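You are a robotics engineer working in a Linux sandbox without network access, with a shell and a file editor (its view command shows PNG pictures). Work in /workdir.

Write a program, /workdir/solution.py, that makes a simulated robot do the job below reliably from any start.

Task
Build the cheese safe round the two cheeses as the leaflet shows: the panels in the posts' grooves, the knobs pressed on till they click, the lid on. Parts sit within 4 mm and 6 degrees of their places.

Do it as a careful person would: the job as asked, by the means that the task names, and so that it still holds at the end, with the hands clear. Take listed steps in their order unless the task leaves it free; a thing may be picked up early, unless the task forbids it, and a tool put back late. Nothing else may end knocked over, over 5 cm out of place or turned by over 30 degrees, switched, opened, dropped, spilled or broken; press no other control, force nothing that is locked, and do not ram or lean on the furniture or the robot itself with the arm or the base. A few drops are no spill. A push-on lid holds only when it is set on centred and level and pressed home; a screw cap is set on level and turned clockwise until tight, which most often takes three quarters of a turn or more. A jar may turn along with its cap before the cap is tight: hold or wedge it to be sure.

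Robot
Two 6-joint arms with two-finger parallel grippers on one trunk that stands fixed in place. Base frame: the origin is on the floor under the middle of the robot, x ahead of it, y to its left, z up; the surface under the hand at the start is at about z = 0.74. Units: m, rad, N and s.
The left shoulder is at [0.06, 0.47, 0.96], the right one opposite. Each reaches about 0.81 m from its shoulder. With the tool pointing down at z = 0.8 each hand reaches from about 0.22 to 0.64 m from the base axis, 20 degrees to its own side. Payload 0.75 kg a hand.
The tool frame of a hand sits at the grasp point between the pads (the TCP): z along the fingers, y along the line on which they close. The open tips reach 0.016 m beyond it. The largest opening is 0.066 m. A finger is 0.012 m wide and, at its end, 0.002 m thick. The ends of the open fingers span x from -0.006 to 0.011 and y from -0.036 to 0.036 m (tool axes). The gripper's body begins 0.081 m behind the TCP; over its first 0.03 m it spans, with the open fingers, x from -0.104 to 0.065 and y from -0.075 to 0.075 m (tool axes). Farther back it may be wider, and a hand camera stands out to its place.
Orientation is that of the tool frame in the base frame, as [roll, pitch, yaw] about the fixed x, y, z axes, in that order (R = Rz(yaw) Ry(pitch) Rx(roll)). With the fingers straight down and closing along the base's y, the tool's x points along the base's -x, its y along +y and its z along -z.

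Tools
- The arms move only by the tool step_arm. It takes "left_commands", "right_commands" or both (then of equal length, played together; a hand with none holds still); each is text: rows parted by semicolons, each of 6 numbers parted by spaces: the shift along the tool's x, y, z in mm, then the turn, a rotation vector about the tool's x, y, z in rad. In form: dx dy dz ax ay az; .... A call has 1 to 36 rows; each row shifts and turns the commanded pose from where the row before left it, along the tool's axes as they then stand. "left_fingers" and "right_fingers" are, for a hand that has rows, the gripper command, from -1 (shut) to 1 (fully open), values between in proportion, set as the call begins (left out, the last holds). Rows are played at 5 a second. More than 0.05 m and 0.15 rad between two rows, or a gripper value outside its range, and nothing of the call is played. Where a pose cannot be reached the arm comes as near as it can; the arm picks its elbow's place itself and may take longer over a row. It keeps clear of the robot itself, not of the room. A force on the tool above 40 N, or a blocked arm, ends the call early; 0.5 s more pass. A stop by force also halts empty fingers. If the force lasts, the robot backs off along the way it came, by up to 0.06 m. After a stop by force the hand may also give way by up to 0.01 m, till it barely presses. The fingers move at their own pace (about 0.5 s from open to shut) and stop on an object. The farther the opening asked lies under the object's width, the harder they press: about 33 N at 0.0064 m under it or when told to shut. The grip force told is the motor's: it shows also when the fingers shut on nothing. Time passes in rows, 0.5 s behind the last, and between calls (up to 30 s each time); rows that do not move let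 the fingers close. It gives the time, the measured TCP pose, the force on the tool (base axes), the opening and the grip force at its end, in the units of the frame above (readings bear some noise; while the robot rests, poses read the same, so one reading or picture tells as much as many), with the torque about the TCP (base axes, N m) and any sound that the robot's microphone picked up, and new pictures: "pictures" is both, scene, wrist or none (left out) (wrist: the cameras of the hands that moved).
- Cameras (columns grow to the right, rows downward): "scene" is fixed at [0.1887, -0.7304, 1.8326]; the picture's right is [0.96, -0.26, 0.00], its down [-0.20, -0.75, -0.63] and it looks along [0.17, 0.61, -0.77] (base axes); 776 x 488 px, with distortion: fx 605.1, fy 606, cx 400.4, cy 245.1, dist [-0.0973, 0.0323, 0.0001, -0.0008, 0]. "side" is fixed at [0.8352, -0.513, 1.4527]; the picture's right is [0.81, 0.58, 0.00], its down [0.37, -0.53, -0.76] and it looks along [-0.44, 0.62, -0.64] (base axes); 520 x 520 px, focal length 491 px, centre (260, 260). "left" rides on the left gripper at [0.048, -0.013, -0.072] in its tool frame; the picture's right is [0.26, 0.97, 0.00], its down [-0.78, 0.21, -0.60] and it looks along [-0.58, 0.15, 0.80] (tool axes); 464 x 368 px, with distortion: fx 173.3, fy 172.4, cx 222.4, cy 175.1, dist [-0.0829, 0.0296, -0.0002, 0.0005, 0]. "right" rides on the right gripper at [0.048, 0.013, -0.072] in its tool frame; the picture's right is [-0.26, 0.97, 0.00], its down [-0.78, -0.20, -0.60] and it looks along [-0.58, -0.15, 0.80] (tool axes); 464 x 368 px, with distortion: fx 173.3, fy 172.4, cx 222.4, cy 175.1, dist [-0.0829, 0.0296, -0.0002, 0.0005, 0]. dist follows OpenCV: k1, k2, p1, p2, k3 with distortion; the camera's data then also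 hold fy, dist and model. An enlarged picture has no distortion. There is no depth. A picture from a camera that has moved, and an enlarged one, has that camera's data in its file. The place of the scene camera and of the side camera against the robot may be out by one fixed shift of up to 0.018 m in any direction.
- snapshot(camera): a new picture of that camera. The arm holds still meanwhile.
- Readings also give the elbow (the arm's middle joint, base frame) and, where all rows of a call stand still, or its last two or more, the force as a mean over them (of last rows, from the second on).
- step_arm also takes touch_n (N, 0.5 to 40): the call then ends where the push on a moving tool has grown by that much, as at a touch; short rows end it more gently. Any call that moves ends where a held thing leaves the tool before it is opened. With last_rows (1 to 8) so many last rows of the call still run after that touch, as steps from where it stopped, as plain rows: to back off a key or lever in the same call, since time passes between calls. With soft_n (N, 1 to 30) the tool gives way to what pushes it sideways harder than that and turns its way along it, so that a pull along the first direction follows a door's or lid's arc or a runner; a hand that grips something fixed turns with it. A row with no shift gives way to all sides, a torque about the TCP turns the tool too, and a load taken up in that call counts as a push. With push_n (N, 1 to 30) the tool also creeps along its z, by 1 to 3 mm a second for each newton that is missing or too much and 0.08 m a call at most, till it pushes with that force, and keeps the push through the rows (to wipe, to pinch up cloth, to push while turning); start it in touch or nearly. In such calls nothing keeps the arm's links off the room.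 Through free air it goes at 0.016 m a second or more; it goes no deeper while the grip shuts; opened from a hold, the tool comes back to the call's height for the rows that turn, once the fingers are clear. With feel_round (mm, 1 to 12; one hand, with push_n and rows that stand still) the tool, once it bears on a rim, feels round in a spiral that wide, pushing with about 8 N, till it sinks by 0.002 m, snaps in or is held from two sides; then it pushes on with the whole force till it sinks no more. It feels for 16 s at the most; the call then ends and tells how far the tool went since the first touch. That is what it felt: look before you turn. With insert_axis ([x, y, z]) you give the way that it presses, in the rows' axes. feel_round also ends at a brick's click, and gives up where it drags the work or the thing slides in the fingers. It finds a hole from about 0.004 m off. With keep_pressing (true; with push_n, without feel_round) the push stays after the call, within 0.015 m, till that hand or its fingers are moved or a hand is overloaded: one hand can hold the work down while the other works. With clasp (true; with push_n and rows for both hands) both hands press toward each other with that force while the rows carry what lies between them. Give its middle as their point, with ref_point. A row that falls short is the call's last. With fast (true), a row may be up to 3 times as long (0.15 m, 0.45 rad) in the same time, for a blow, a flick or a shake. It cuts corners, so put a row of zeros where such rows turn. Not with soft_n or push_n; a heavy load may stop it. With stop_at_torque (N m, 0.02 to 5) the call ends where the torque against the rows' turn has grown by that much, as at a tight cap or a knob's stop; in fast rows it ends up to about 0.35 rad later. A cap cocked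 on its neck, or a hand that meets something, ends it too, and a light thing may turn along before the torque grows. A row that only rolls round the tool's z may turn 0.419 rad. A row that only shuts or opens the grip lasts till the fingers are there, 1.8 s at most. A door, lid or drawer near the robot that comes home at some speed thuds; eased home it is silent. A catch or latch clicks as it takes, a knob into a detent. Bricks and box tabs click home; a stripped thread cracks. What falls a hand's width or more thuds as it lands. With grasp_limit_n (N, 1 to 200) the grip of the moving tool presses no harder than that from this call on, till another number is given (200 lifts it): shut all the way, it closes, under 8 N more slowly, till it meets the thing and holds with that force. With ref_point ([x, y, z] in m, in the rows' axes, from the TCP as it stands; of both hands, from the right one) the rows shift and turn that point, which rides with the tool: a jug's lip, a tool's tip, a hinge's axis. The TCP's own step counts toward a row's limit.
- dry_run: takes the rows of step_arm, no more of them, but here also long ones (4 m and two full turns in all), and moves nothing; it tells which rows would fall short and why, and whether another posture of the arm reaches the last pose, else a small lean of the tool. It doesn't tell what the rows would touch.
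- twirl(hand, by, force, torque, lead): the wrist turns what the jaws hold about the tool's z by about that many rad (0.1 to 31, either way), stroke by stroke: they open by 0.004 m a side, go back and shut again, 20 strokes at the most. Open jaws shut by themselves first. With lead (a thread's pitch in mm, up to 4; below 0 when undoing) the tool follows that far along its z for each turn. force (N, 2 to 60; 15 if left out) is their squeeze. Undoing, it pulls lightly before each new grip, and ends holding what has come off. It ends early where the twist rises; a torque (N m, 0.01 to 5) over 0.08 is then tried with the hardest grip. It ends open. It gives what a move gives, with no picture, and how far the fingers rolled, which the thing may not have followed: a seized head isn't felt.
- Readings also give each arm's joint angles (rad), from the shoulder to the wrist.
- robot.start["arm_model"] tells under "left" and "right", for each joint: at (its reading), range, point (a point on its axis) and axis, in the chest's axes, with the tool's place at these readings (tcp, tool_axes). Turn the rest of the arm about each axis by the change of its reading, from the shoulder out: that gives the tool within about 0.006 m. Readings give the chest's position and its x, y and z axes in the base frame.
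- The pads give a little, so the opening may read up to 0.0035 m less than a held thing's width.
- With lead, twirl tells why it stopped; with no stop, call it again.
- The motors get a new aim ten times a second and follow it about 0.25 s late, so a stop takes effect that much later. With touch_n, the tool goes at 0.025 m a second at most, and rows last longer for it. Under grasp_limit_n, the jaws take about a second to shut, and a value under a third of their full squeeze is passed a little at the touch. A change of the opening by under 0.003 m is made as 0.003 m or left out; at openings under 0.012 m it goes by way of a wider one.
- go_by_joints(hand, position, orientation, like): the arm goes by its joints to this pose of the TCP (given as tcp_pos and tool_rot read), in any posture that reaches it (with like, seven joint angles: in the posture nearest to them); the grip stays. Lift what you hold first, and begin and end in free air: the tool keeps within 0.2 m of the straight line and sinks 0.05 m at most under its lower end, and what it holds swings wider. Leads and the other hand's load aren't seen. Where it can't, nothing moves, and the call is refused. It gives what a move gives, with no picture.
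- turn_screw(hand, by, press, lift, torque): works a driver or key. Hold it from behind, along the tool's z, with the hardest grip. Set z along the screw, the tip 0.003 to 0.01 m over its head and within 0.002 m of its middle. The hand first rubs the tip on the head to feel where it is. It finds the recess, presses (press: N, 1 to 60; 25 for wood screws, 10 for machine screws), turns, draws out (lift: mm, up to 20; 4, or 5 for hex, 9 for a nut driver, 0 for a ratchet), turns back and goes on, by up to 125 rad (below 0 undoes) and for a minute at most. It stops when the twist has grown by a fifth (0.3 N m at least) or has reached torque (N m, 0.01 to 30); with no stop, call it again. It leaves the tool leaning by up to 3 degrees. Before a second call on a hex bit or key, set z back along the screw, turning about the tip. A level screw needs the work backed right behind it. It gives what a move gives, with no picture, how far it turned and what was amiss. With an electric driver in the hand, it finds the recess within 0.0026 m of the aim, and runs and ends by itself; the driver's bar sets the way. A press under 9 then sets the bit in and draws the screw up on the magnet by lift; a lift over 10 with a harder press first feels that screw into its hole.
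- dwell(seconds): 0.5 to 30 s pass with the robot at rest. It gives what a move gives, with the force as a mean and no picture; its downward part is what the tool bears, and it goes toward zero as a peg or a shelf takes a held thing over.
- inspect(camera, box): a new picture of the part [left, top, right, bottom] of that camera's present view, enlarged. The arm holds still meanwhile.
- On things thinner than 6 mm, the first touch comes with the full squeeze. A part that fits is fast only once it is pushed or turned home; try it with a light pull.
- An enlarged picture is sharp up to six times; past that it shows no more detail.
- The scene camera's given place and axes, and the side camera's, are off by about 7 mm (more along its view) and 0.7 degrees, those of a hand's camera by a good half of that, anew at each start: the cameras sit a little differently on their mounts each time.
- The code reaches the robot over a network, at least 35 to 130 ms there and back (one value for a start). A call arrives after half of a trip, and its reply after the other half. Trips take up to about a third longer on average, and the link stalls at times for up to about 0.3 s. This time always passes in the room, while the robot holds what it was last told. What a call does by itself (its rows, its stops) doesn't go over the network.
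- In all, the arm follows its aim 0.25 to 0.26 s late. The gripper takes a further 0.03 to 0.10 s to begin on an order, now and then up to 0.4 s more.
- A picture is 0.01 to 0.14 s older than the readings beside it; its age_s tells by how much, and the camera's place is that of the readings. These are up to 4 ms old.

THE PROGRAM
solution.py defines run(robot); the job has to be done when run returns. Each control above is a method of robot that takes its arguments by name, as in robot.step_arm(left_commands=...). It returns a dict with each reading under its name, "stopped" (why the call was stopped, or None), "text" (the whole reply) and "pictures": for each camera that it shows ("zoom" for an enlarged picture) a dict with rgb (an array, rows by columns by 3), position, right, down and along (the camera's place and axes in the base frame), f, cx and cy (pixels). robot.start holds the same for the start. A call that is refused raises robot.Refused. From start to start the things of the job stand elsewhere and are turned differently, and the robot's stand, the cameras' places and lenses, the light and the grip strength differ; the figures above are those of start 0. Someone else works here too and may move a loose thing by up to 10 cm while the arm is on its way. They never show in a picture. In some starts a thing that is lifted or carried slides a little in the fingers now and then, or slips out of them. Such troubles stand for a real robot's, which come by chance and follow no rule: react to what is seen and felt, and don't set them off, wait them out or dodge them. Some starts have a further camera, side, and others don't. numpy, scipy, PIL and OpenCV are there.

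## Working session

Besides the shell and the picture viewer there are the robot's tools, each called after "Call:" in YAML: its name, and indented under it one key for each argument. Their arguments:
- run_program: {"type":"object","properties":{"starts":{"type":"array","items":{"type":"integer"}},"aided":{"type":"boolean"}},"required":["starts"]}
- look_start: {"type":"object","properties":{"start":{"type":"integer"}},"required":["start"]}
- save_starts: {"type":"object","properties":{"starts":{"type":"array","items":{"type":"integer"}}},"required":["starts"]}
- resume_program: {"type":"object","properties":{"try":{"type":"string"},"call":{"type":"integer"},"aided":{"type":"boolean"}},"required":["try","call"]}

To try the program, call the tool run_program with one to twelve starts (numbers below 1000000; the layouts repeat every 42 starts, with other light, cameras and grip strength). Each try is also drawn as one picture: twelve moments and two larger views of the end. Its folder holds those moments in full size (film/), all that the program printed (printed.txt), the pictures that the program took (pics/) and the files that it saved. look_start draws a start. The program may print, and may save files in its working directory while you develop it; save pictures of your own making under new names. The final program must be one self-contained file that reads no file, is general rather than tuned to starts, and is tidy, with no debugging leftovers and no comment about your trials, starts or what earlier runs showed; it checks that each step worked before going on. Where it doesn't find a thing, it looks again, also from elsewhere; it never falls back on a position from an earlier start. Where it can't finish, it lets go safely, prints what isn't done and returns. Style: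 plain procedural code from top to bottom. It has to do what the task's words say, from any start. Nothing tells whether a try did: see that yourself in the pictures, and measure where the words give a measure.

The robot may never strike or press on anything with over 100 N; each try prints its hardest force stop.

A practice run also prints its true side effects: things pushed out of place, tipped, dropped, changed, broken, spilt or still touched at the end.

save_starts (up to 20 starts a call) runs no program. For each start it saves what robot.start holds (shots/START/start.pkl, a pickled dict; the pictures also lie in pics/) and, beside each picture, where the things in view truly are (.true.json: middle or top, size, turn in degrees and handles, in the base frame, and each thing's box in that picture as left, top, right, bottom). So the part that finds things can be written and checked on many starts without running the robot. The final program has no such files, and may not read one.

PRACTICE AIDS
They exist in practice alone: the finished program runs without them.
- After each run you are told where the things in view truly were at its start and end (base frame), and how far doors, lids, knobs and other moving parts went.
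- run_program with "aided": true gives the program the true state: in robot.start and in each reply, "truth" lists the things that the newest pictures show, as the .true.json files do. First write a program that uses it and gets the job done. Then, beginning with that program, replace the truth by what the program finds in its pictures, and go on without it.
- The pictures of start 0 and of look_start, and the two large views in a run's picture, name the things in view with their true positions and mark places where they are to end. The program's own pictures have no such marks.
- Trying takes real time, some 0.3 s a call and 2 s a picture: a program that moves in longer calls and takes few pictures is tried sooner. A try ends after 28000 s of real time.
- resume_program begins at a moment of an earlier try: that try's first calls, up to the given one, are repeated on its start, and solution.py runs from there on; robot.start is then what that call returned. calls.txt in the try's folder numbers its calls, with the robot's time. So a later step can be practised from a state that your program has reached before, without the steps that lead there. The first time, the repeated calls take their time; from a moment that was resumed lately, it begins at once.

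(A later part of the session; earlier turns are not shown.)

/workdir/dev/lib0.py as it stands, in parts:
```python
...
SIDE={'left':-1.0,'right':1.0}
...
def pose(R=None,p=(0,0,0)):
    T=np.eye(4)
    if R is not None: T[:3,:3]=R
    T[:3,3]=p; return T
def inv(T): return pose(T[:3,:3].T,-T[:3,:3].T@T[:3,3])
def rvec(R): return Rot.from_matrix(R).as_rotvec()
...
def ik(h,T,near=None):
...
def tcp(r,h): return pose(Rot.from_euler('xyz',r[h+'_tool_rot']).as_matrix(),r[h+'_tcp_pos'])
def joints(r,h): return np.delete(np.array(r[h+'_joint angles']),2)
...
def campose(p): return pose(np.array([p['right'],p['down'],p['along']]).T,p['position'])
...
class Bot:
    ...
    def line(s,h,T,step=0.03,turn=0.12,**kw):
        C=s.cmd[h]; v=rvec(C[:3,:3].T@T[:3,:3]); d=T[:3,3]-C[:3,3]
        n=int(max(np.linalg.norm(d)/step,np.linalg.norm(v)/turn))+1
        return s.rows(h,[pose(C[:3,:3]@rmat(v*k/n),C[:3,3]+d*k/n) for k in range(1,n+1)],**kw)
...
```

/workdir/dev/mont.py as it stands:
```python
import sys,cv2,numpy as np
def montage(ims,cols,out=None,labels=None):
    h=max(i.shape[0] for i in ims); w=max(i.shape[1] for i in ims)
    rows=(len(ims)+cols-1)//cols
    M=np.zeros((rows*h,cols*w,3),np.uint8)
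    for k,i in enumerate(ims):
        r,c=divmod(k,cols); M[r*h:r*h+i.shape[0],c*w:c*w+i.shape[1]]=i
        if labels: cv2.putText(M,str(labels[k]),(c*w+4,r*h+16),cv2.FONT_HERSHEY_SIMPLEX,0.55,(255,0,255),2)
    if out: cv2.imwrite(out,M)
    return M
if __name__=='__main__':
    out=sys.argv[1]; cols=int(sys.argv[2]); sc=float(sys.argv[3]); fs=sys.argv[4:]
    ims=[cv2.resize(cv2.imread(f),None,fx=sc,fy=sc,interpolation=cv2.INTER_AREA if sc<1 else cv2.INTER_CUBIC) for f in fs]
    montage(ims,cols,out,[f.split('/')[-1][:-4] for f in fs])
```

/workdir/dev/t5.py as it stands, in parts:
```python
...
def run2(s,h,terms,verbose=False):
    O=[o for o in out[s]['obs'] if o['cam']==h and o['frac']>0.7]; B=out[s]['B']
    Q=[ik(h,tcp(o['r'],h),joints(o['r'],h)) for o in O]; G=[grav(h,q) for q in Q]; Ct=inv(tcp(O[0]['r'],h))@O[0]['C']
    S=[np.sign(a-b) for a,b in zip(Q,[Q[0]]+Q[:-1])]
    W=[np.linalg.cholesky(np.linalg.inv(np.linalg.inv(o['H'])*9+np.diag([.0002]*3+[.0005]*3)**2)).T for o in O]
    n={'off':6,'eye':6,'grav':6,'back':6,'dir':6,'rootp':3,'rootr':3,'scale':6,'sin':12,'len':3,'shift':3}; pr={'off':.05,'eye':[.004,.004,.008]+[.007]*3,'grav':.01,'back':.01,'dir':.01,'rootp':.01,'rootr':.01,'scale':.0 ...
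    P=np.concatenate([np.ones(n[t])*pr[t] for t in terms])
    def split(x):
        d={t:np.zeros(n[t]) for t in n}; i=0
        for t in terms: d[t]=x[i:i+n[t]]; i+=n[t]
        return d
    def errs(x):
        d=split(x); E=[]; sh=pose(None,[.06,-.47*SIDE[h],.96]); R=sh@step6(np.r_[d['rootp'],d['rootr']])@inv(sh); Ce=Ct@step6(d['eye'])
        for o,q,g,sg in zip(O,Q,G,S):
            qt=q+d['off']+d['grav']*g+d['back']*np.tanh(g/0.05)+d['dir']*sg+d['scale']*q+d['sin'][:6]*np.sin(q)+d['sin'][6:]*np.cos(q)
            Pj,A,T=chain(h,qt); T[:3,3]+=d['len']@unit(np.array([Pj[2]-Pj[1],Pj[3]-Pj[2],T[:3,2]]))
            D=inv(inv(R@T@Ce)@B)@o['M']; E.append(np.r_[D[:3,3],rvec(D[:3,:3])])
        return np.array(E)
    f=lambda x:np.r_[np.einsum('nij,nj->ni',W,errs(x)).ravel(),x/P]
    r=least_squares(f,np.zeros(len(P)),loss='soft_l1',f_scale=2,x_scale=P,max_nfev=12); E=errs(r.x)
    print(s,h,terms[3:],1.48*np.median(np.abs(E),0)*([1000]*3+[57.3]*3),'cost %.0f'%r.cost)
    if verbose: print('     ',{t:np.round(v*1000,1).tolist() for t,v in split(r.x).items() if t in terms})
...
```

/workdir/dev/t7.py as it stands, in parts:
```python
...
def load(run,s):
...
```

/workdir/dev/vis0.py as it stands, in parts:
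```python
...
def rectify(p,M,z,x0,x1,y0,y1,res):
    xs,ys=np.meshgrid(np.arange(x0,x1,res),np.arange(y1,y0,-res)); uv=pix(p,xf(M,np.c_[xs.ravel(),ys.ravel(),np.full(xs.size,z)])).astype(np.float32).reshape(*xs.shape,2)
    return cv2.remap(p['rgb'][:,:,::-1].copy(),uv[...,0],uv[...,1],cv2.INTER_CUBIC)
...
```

View /workdir/dev/m1.png

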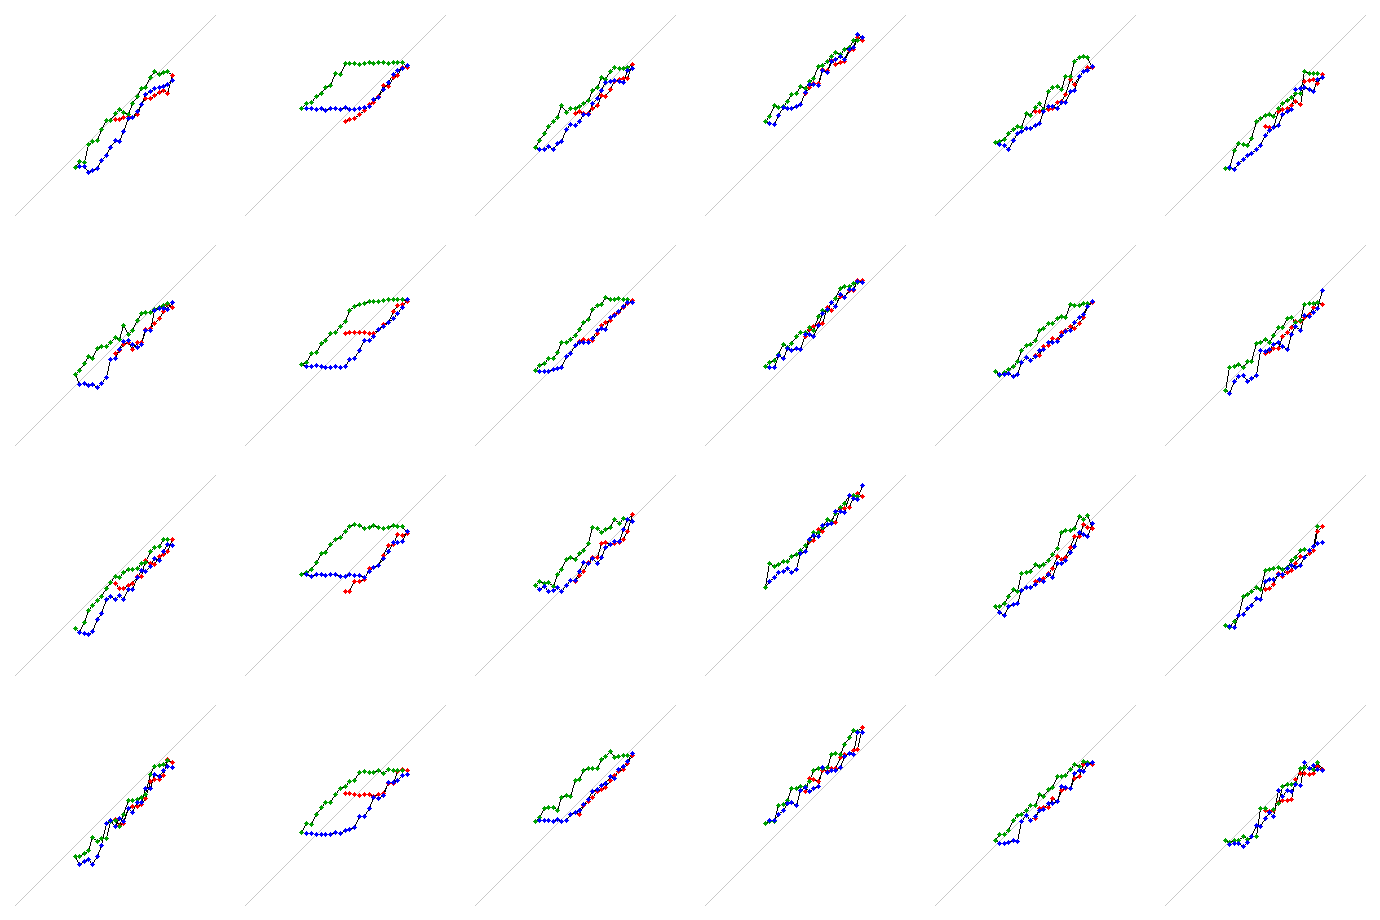

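```bash
cd /workdir/dev && cat > t11.py <<'E'
from lib0 import *
np.set_printoptions(linewidth=200,suppress=True,precision=1)
O=pickle.load(open(f'/workdir/runs/008_start2/fr.pkl','rb')); n=len(O)//2
for o in O[10:40]+O[57:66]: print(o['tag'],(o['qc']-O[0]['qc'])*1000,'|',(o['qj']-O[0]['qj'])*1000,'|',(o['q']-o['qj'])*1000,o['f'])
E
python t11.py
```

```text
small [10. 30. 20. 20. 20. 20.] | [ 7. 30. 12. 19. 19. 19.] | [-0.2 -1.2  2.2  0.5 -1.2  2.4] [-0.9, 0.3, 2.5]
small [11. 33. 22. 22. 22. 22.] | [ 7. 30. 16. 19. 19. 21.] | [ 0.3 -0.2 -1.2  0.8  0.8  0.8] [1.3, 0.8, 2.3]
small [12. 36. 24. 24. 24. 24.] | [ 7. 35. 16. 25. 23. 21.] | [-0.3 -0.3 -1.   0.2 -1.1 -0.9] [-0.7, 0.8, 1.5]
small [13. 39. 26. 26. 26. 26.] | [11. 35. 21. 25. 23. 23.] | [-0.3 -0.1  0.1 -1.1 -1.4  1. ] [-2.0, 1.1, 2.3]
small [12. 36. 24. 24. 24. 24.] | [11. 38. 21. 25. 26. 24.] | [ 0.5 -0.3 -1.1 -1.3  0.4  0.7] [-7.1, 2.6, -0.6]
small [11. 33. 22. 22. 22. 22.] | [11. 38. 21. 25. 26. 24.] | [ 0.5  0.  -1.6 -1.3  0.6  0.6] [-1.1, -0.1, 0.9]
small [10. 30. 20. 20. 20. 20.] | [11. 38. 21. 21. 26. 24.] | [ 0.  -0.1 -1.6 -0.1  0.3  0.6] [-5.6, 1.1, -0.4]
small [ 9. 27. 18. 18. 18. 18.] | [11. 38. 21. 21. 25. 24.] | [ 0.6 -0.4 -1.1 -1.3 -0.4  1.4] [-5.6, 1.3, -1.7]
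small [ 8. 24. 16. 16. 16. 16.] | [11. 38. 19. 18. 18. 16.] | [-0.7 -0.2 -1.  -0.7 -0.3 -0.3] [-5.2, 2.0, -4.0]
small [ 7. 21. 14. 14. 14. 14.] | [ 9. 38. 16. 18. 18. 14.] | [-1.   0.2 -1.5  0.5 -0.5  1.3] [-3.5, -0.4, -2.4]
small [ 6. 18. 12. 12. 12. 12.] | [ 7. 38. 14. 16. 12. 14.] | [ 0.7 -0.6  1.1  0.4 -0.3 -0.5] [3.2, -1.1, -1.0]
small [ 5. 15. 10. 10. 10. 10.] | [ 5. 38. 12. 14. 12. 12.] | [ 0.9  0.  -1.1  0.5  0.9  0.2] [-1.0, -0.3, -3.6]
small [ 4. 12.  8.  8.  8.  8.] | [ 4. 38.  9. 14. 12. 10.] | [ 0.3 -0.6  0.3 -1.4  0.7  0.9] [-2.9, 0.0, -3.7]
small [3. 9. 6. 6. 6. 6.] | [ 2. 38.  3. 12. 12.  9.] | [-0.1 -1.5  2.   0.1 -1.2 -0.2] [-2.5, 0.4, -4.3]
small [2. 6. 4. 4. 4. 4.] | [ 2. 37.  3.  7.  2.  3.] | [ 0.3  0.6  0.5 -0.2  0.5  2.1] [7.4, -3.2, -0.8]
small [1. 3. 2. 2. 2. 2.] | [ 2. 37.  2.  7.  5.  3.] | [ 0.9  0.3  0.3 -1.9  0.2  3.1] [-1.7, 0.1, -6.3]
small [ 0.  0.  0. -0.  0.  0.] | [ 2. 37.  2.  4.  4.  3.] | [-0.   0.3 -0.8 -2.1 -0.3  2.7] [3.9, -1.1, -3.0]
small [-1. -3. -2. -2. -2. -2.] | [ 0. 31.  2.  4.  0.  3.] | [ 0.6 -0.6 -0.7 -1.1 -0.   1.3] [7.5, -3.4, -2.1]
small [-2. -6. -4. -4. -4. -4.] | [ 0. 30.  2.  0.  0.  3.] | [ 0.4  1.1 -2.4 -0.   0.6 -0.3] [0.6, -1.4, -3.7]
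small [-3. -9. -6. -6. -6. -6.] | [-2. 24.  0.  0. -3. -7.] | [ 0.5 -0.5  2.6 -0.6 -2.7  2. ] [2.4, -1.0, -4.9]
small [ -4. -12.  -8.  -8.  -8.  -8.] | [-3. 23. -4. -3. -3. -9.] | [-1.1 -0.7  1.  -0.9 -2.   1. ] [1.2, -0.7, -4.4]
small [ -5. -15. -10. -10. -10. -10.] | [-5. 19. -5. -7. -5. -9.] | [ 0.7 -0.5  0.5  0.7 -1.6  1.4] [2.1, -1.2, -3.9]
small [ -6. -18. -12. -12. -12. -12.] | [-5. 17. -7. -7. -7. -9.] | [-0.  -0.4 -0.2  0.4 -1.1  1.6] [2.5, -1.6, -2.6]
small [ -7. -21. -14. -14. -14. -14.] | [ -9.  14. -11.  -7. -10. -11.] | [ 0.  -0.7  0.7  1.3 -0.8  0.5] [5.1, -2.7, -2.8]
small [ -8. -24. -16. -16. -16. -16.] | [ -9.  14. -16. -10. -10. -19.] | [ 0.2 -1.6  2.7 -0.5 -2.   0.6] [0.7, -1.4, -5.2]
small [ -9. -27. -18. -18. -18. -18.] | [-10.   9. -18. -12. -12. -19.] | [-0.2  0.1  1.4 -0.8 -0.3  0.5] [2.3, -0.9, -4.3]
small [ -8. -24. -16. -16. -16. -16.] | [-10.   9. -18. -14. -14. -19.] | [0.  0.2 0.6 0.  0.8 0.9] [-1.0, 0.1, -5.5]
small [ -7. -21. -14. -14. -14. -14.] | [-10.   9. -18. -14. -14. -19.] | [-0.1  0.1  0.4 -0.5  0.3 -0.1] [12.1, -2.9, 1.8]
small [ -6. -18. -12. -12. -12. -12.] | [-10.   9. -18. -12. -15. -14.] | [-1.3 -0.2  1.8  1.9 -0.5 -2.1] [5.5, -2.4, -1.0]
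small [ -5. -15. -10. -10. -10. -10.] | [-10.   9. -18.  -7. -12. -14.] | [-0.9  0.3  0.7  0.6  0.6 -0.3] [3.2, -1.1, -3.0]
small [13. 39. 26. 26. 26. 26.] | [ 9. 35. 21. 26. 21. 23.] | [ 0.6  1.2 -1.6 -0.8  1.2 -0.3] [0.6, -0.4, 2.9]
rest [13. 39. 26. 26. 26. 26.] | [ 9. 37. 21. 26. 23. 23.] | [ 0.4 -0.5  0.2  0.4 -1.2 -0.8] [-1.0, 0.6, 1.4]
rest [13. 39. 26. 26. 26. 26.] | [ 9. 37. 21. 26. 23. 23.] | [ 0.4 -0.5  0.2  0.4 -1.2 -0.8] [-1.3, 1.9, 2.0]
rest [13. 39. 26. 26. 26. 26.] | [ 9. 37. 21. 26. 23. 23.] | [ 0.4 -0.5  0.2  0.4 -1.2 -0.8] [-0.9, 0.1, 1.5]
rest [13. 39. 26. 26. 26. 26.] | [ 9. 37. 21. 26. 23. 23.] | [ 0.4 -0.5  0.2  0.4 -1.2 -0.8] [-1.6, 0.8, 1.5]
big1 [-2. -6. -4. -4. -4. -4.] | [-2. 31. -5.  4.  7. -2.] | [ 0.5  0.7 -0.  -0.1 -0.3  1.2] [1.8, -1.2, -3.6]
rest [-2. -6. -4. -4. -4. -4.] | [-2. 31. -5.  2.  5. -2.] | [ 0.6 -0.9  0.6 -0.5 -0.6  1.7] [0.5, -1.1, -4.5]
rest [-2. -6. -4. -4. -4. -4.] | [-2. 31. -5.  2.  5. -2.] | [ 0.6 -0.9  0.6 -0.5 -0.6  1.7] [0.7, -0.9, -4.8]
big5 [-17. -51. -34. -34. -34. -34.] | [-16. -12. -33. -31. -26. -26.] | [ 1.5 -1.5  1.1 -0.4 -1.1  1.3] [0.9, -0.9, -5.0]
```

```bash
cd /workdir/dev && cat > t11.py <<'E'
from lib0 import *
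np.set_printoptions(linewidth=200,suppress=True,precision=2)
L=pickle.load(open('/workdir/runs/006_start2/log.pkl','rb')); h='left'; D0=None
for e in [e for e in L if e.get('cam')==h][:14]:
    D=inv(tcp(e['r'],h))@campose(e['pic']); D0=D if D0 is None else D0
    print(D[:3,3]*1000,rvec(D0[:3,:3].T@D[:3,:3])*1000,e['pic']['position'].tolist(),e['pic']['right'].tolist(),e['pic']['age_s'],e['pic']['f'],e['pic']['cx'],e['pic']['rgb'].shape)
st=pickle.load(open('/workdir/shots/0/start.pkl','rb')); print(st['pictures']['left']['position'].tolist(),st['pictures']['left']['right'].tolist(), st['arm_model']['left']['tcp'] if 'tcp' in st['arm_model']['left'] else st['arm_model']['left'])
for s in range(0,40,4):
    st=pickle.load(open(f'/workdir/shots/{s}/start.pkl','rb')); p=st['pictures']['left']; D=inv(tcp(st,h))@campose(p); print(s,D[:3,3]*1000,rvec(D[:3,:3]),p['f'],p['cx'],p['cy'],p['rgb'].shape,st['chest position'],st['pictures']['scene']['rgb'].shape)
E
python t11.py
```

```text
[ 46.91 -13.72 -71.7 ] [-0. -0.  0.] [0.2621, 0.455, 1.0638] [0.7915, 0.5912, -0.1555] 0.016 523.4 167.7 (374, 464, 3)
[ 47.   -13.39 -71.79] [0.35 0.46 0.8 ] [0.3807, 0.4604, 1.0349] [0.6965, 0.4845, -0.5293] 0.04 444.3 129.7 (374, 464, 3)
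[ 47.16 -13.85 -71.74] [ 0.74  2.51 -0.88] [0.3825, 0.3238, 1.0962] [0.9796, -0.1913, -0.0618] 0.027 412.8 -8.5 (374, 464, 3)
[ 46.9  -13.8  -71.94] [0.71 2.9  0.39] [0.3603, 0.2534, 1.1184] [0.9702, -0.2366, -0.0523] 0.019 365.3 10.5 (374, 464, 3)
[ 47.03 -13.85 -71.82] [0.07 3.06 0.52] [0.3325, 0.2414, 1.0957] [0.9804, -0.1019, 0.1686] 0.045 387.1 81.9 (374, 464, 3)
[ 47.31 -14.06 -71.59] [-1.51  1.64 -0.35] [0.3932, 0.3931, 1.0685] [0.5748, 0.8117, -0.1042] 0.032 385.9 358.1 (374, 464, 3)
[ 47.08 -13.88 -71.84] [-0.37  0.33  0.54] [0.2073, 0.3441, 1.0718] [0.4063, 0.7009, -0.5863] 0.02 521.1 12.2 (374, 464, 3)
[ 47.04 -13.76 -71.72] [-0.41 -0.13 -1.57] [0.2316, 0.3806, 1.0686] [-0.8931, -0.3318, -0.3037] 0.036 496.2 308.0 (374, 464, 3)
[ 47.07 -13.92 -71.67] [-0.31  0.9   0.09] [0.3016, 0.3911, 1.0416] [-0.8587, -0.5113, 0.0354] 0.032 448.8 308.8 (374, 464, 3)
[ 46.78 -13.93 -71.8 ] [0.39 1.5  0.79] [0.2912, 0.3785, 1.1294] [-0.9936, -0.1021, 0.0476] 0.035 501.1 495.3 (374, 464, 3)
[ 47.09 -13.75 -72.02] [ 0.38  0.72 -0.02] [0.2611, 0.4071, 1.13] [-0.9673, -0.2224, -0.1223] 0.04 567.9 395.3 (374, 464, 3)
[ 46.88 -13.67 -71.76] [-1.23  0.1  -0.52] [0.41, 0.3956, 1.1206] [-0.8926, -0.4394, 0.1018] 0.03 422.2 242.5 (374, 464, 3)
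[ 46.84 -13.88 -71.73] [-0.09  0.04 -0.56] [0.4446, 0.4006, 1.1021] [-0.7338, -0.6729, -0.0928] 0.03 378.6 40.8 (374, 464, 3)
[ 47.35 -14.04 -71.4 ] [-0.18  0.65 -0.14] [0.4317, 0.3052, 1.0623] [-0.2917, -0.756, 0.586] 0.036 356.7 366.3 (374, 464, 3)
[0.418, 0.2935, 1.059] [-0.2551, 0.9669, 0.0071] [0.4642, 0.3076, 0.0267]
0 [ 46.97 -13.77 -71.77] [-0.54 -0.42  1.26] 173.3 222.4 175.1 (368, 464, 3) [-0.0, 0.0001, 0.9599] (488, 776, 3)
4 [ 47.05 -13.81 -71.98] [-0.54 -0.42  1.26] 173.3 222.4 175.1 (368, 464, 3) [0.0002, 0.0001, 0.9601] (488, 776, 3)
8 [ 47.01 -13.91 -72.06] [-0.54 -0.42  1.27] 173.3 222.4 175.1 (368, 464, 3) [0.0, -0.0002, 0.96] (488, 776, 3)
12 [ 46.84 -13.87 -71.73] [-0.54 -0.42  1.26] 173.3 222.4 175.1 (368, 464, 3) [-0.0, -0.0001, 0.9601] (488, 776, 3)
16 [ 46.64 -13.86 -71.79] [-0.54 -0.42  1.27] 173.3 222.4 175.1 (368, 464, 3) [0.0001, 0.0, 0.96] (488, 776, 3)
20 [ 47.16 -13.66 -71.79] [-0.54 -0.42  1.26] 173.3 222.4 175.1 (368, 464, 3) [-0.0, -0.0002, 0.96] (488, 776, 3)
24 [ 47.13 -13.68 -72.05] [-0.54 -0.42  1.26] 173.3 222.4 175.1 (368, 464, 3) [-0.0, -0.0001, 0.96] (488, 776, 3)
28 [ 46.8  -13.61 -72.05] [-0.54 -0.42  1.26] 173.3 222.4 175.1 (368, 464, 3) [-0.0001, -0.0001, 0.96] (488, 776, 3)
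32 [ 47.11 -14.01 -72.12] [-0.55 -0.42  1.27] 173.3 222.4 175.1 (368, 464, 3) [0.0001, -0.0001, 0.9599] (488, 776, 3)
36 [ 46.88 -14.16 -71.9 ] [-0.54 -0.42  1.27] 173.3 222.4 175.1 (368, 464, 3) [0.0001, 0.0002, 0.96] (488, 776, 3)
```

```bash
cd /workdir/dev && sed -e "s/Q=\[ik(h,tcp(o\['r'\],h),joints(o\['r'\],h)) for o in O\]; G=\[grav(h,q) for q in Q\]; Ct=inv(tcp(O\[0\]\['r'\],h))@O\[0\]\['C'\]/Ct=np.mean([inv(tcp(o['r'],h))@o['C'] for o in O],0); Q=[ik(h,o['C']@inv(Ct) if CAM else tcp(o['r'],h),joints(o['r'],h)) for o in O]; G=[grav(h,q) for q in Q]/" t5.py | head -n -3 > t12.py && cat >> t12.py <<'E'
for s in (2,5,14):
    for h in SIDE:
        for CAM in (0,1): run2(s,h,['off','eye','rootp','rootr','grav'],CAM)
E
python t12.py
```

```text
2 left ['rootr', 'grav'] [0.28 0.44 0.38 0.1  0.21 0.1 ] cost 113
2 left ['rootr', 'grav'] [0.56 0.41 0.47 0.39 0.31 0.15] cost 243
      {'off': [19.6, 2.4, -2.8, -60.5, 19.6, -29.3], 'eye': [2.2, 2.1, 8.8, -4.4, 1.8, 1.7], 'grav': [-0.0, 0.1, -0.9, 0.7, -0.1, -0.0], 'rootp': [2.0, -1.8, -2.4], 'rootr': [1.5, 0.4, -0.8]}
2 right ['rootr', 'grav'] [0.34 0.37 0.35 0.09 0.06 0.04] cost 91
2 right ['rootr', 'grav'] [0.3  0.36 0.41 0.08 0.06 0.04] cost 100
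      {'off': [9.0, -3.6, -5.0, -20.0, 40.8, 29.3], 'eye': [2.2, -0.9, 1.3, 3.0, -3.7, -2.4], 'grav': [0.0, -0.2, 0.7, 2.6, -0.2, -4.6], 'rootp': [8.6, 0.0, 0.1], 'rootr': [-1.1, 10.5, 0.4]}
5 left ['rootr', 'grav'] [0.48 0.52 0.58 0.13 0.17 0.1 ] cost 200
5 left ['rootr', 'grav'] [0.48 0.34 0.58 0.08 0.13 0.08] cost 155
      {'off': [-21.4, 7.4, 3.9, 71.8, -46.1, 21.9], 'eye': [0.6, 2.0, 4.4, -1.4, -1.8, -2.0], 'grav': [0.0, -0.2, -2.6, 0.5, 5.2, -3.0], 'rootp': [-10.3, 4.8, 0.4], 'rootr': [-3.5, -2.5, 0.9]}
5 right ['rootr', 'grav'] [0.43 0.41 0.35 0.17 0.14 0.1 ] cost 113
5 right ['rootr', 'grav'] [0.53 0.48 0.47 0.22 0.23 0.09] cost 149
      {'off': [-15.4, -12.1, 4.6, 64.4, -23.6, -14.6], 'eye': [0.6, -2.0, -12.0, 2.9, 1.9, 0.9], 'grav': [-0.0, 0.4, 0.8, 0.9, 0.7, -0.0], 'rootp': [-2.6, -5.0, 0.1], 'rootr': [1.6, 0.8, -0.6]}
14 left ['rootr', 'grav'] [0.61 0.36 0.45 0.15 0.15 0.05] cost 260
14 left ['rootr', 'grav'] [0.7  0.49 0.48 0.15 0.16 0.12] cost 268
      {'off': [0.7, 3.7, -13.0, 4.2, 66.7, -47.8], 'eye': [2.0, 0.2, -5.3, 2.8, 1.7, 2.1], 'grav': [-0.0, 0.1, -0.5, 4.9, 3.1, -0.1], 'rootp': [10.0, 1.7, -2.2], 'rootr': [-2.0, 5.2, -0.0]}
14 right ['rootr', 'grav'] [0.26 0.62 0.36 0.14 0.11 0.05] cost 135
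14 right ['rootr', 'grav'] [1.24 0.59 0.67 0.41 0.38 0.08] cost 414
      {'off': [18.6, 9.2, -6.4, -62.5, -17.3, 110.7], 'eye': [-1.4, -3.0, -5.2, 4.1, -2.9, 0.8], 'grav': [-0.0, 0.1, -1.6, 1.6, -0.6, 0.0], 'rootp': [-5.6, 5.1, -2.9], 'rootr': [0.0, 2.4, 0.7]}
```

```bash
cd /workdir/dev && cat > t11.py <<'E'
from lib0 import *
np.set_printoptions(linewidth=200,suppress=True,precision=2)
L=pickle.load(open('/workdir/runs/006_start2/log.pkl','rb'))
for h in SIDE:
    Ds=[]
    for s in range(40):
        st=pickle.load(open(f'/workdir/shots/{s}/start.pkl','rb')); p=st['pictures'][h]; Ds.append(inv(tcp(st,h))@campose(p))
    Ct=pose(Rot.from_matrix([D[:3,:3] for D in Ds]).mean().as_matrix(),np.mean([D[:3,3] for D in Ds],0)); print(h,Ct[:3,3]*1000,np.std([D[:3,3] for D in Ds],0)*1000,np.std([rvec(Ct[:3,:3].T@D[:3,:3]) for D in Ds],0)*1000)
    A=[];B=[]
    for s in range(40):
        st=pickle.load(open(f'/workdir/shots/{s}/start.pkl','rb')); p=st['pictures'][h]; qj=joints(st,h)
        qj=np.radians(np.round(np.degrees(qj),1))
        A.append(ik(h,campose(p)@inv(Ct),qj)-qj); B.append(ik(h,tcp(st,h),qj)-qj)
    print(' cam-joints',np.std(A,0)*1000,np.mean(A,0)*1000,' tcp-joints',np.std(B,0)*1000,'cam-tcp',np.std(np.array(A)-B,0)*1000)
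    print(np.degrees(joints(st,h)))
E
python t11.py
```

```text
left [ 47.03 -13.82 -71.8 ] [0.44 0.19 0.35] [1.   1.09 1.21]
 cam-joints [0.96 0.85 1.86 1.13 1.7  1.3 ] [ 0.14 -0.21  0.22 -0.54 -0.53  0.96]  tcp-joints [0.58 0.73 0.91 0.84 0.87 0.89] cam-tcp [1.04 0.88 1.88 1.13 1.76 1.43]
[41.2  10.08 80.9  -0.11 89.9  41.2 ]
right [ 48.45  10.94 -73.13] [0.51 0.21 0.62] [0.97 1.06 1.35]
 cam-joints [0.93 1.45 1.36 0.96 1.94 1.35] [ 0.16 -0.1  -0.07 -0.59 -0.3   0.89]  tcp-joints [0.63 0.9  1.32 0.73 1.26 0.89] cam-tcp [1.1  1.6  1.9  0.9  2.28 1.45]
[61.59 24.01 60.28  0.   96.6  61.48]
```

```bash
cd /workdir/dev
cat > t13.py <<'E'
from vis0 import *
from mont import montage
import json
ims=[]
for s in (0,1,3,5,6,8,9,11,12,13):
    st=pickle.load(open(f'/workdir/shots/{s}/start.pkl','rb'))
    p=st['pictures']['scene']; im=rectify(p,inv(campose(p)),0.74,0.0,1.1,-0.8,1.0,0.004)
    for x in np.arange(0.1,1.1,.1): cv2.line(im,(int(x/.004),0),(int(x/.004),8),(255,0,255))
    for x in (.25,.7): cv2.line(im,(int(x/.004),0),(int(x/.004),450),(255,255,0))
    for y in (-.5,0,.5): cv2.line(im,(0,int((1-y)/.004)),(275,int((1-y)/.004)),(255,255,0))
    ims.append(im)
montage(ims,5,'m1.png',(0,1,3,5,6,8,9,11,12,13))
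E
python t13.py
```

```text
(no output)
```

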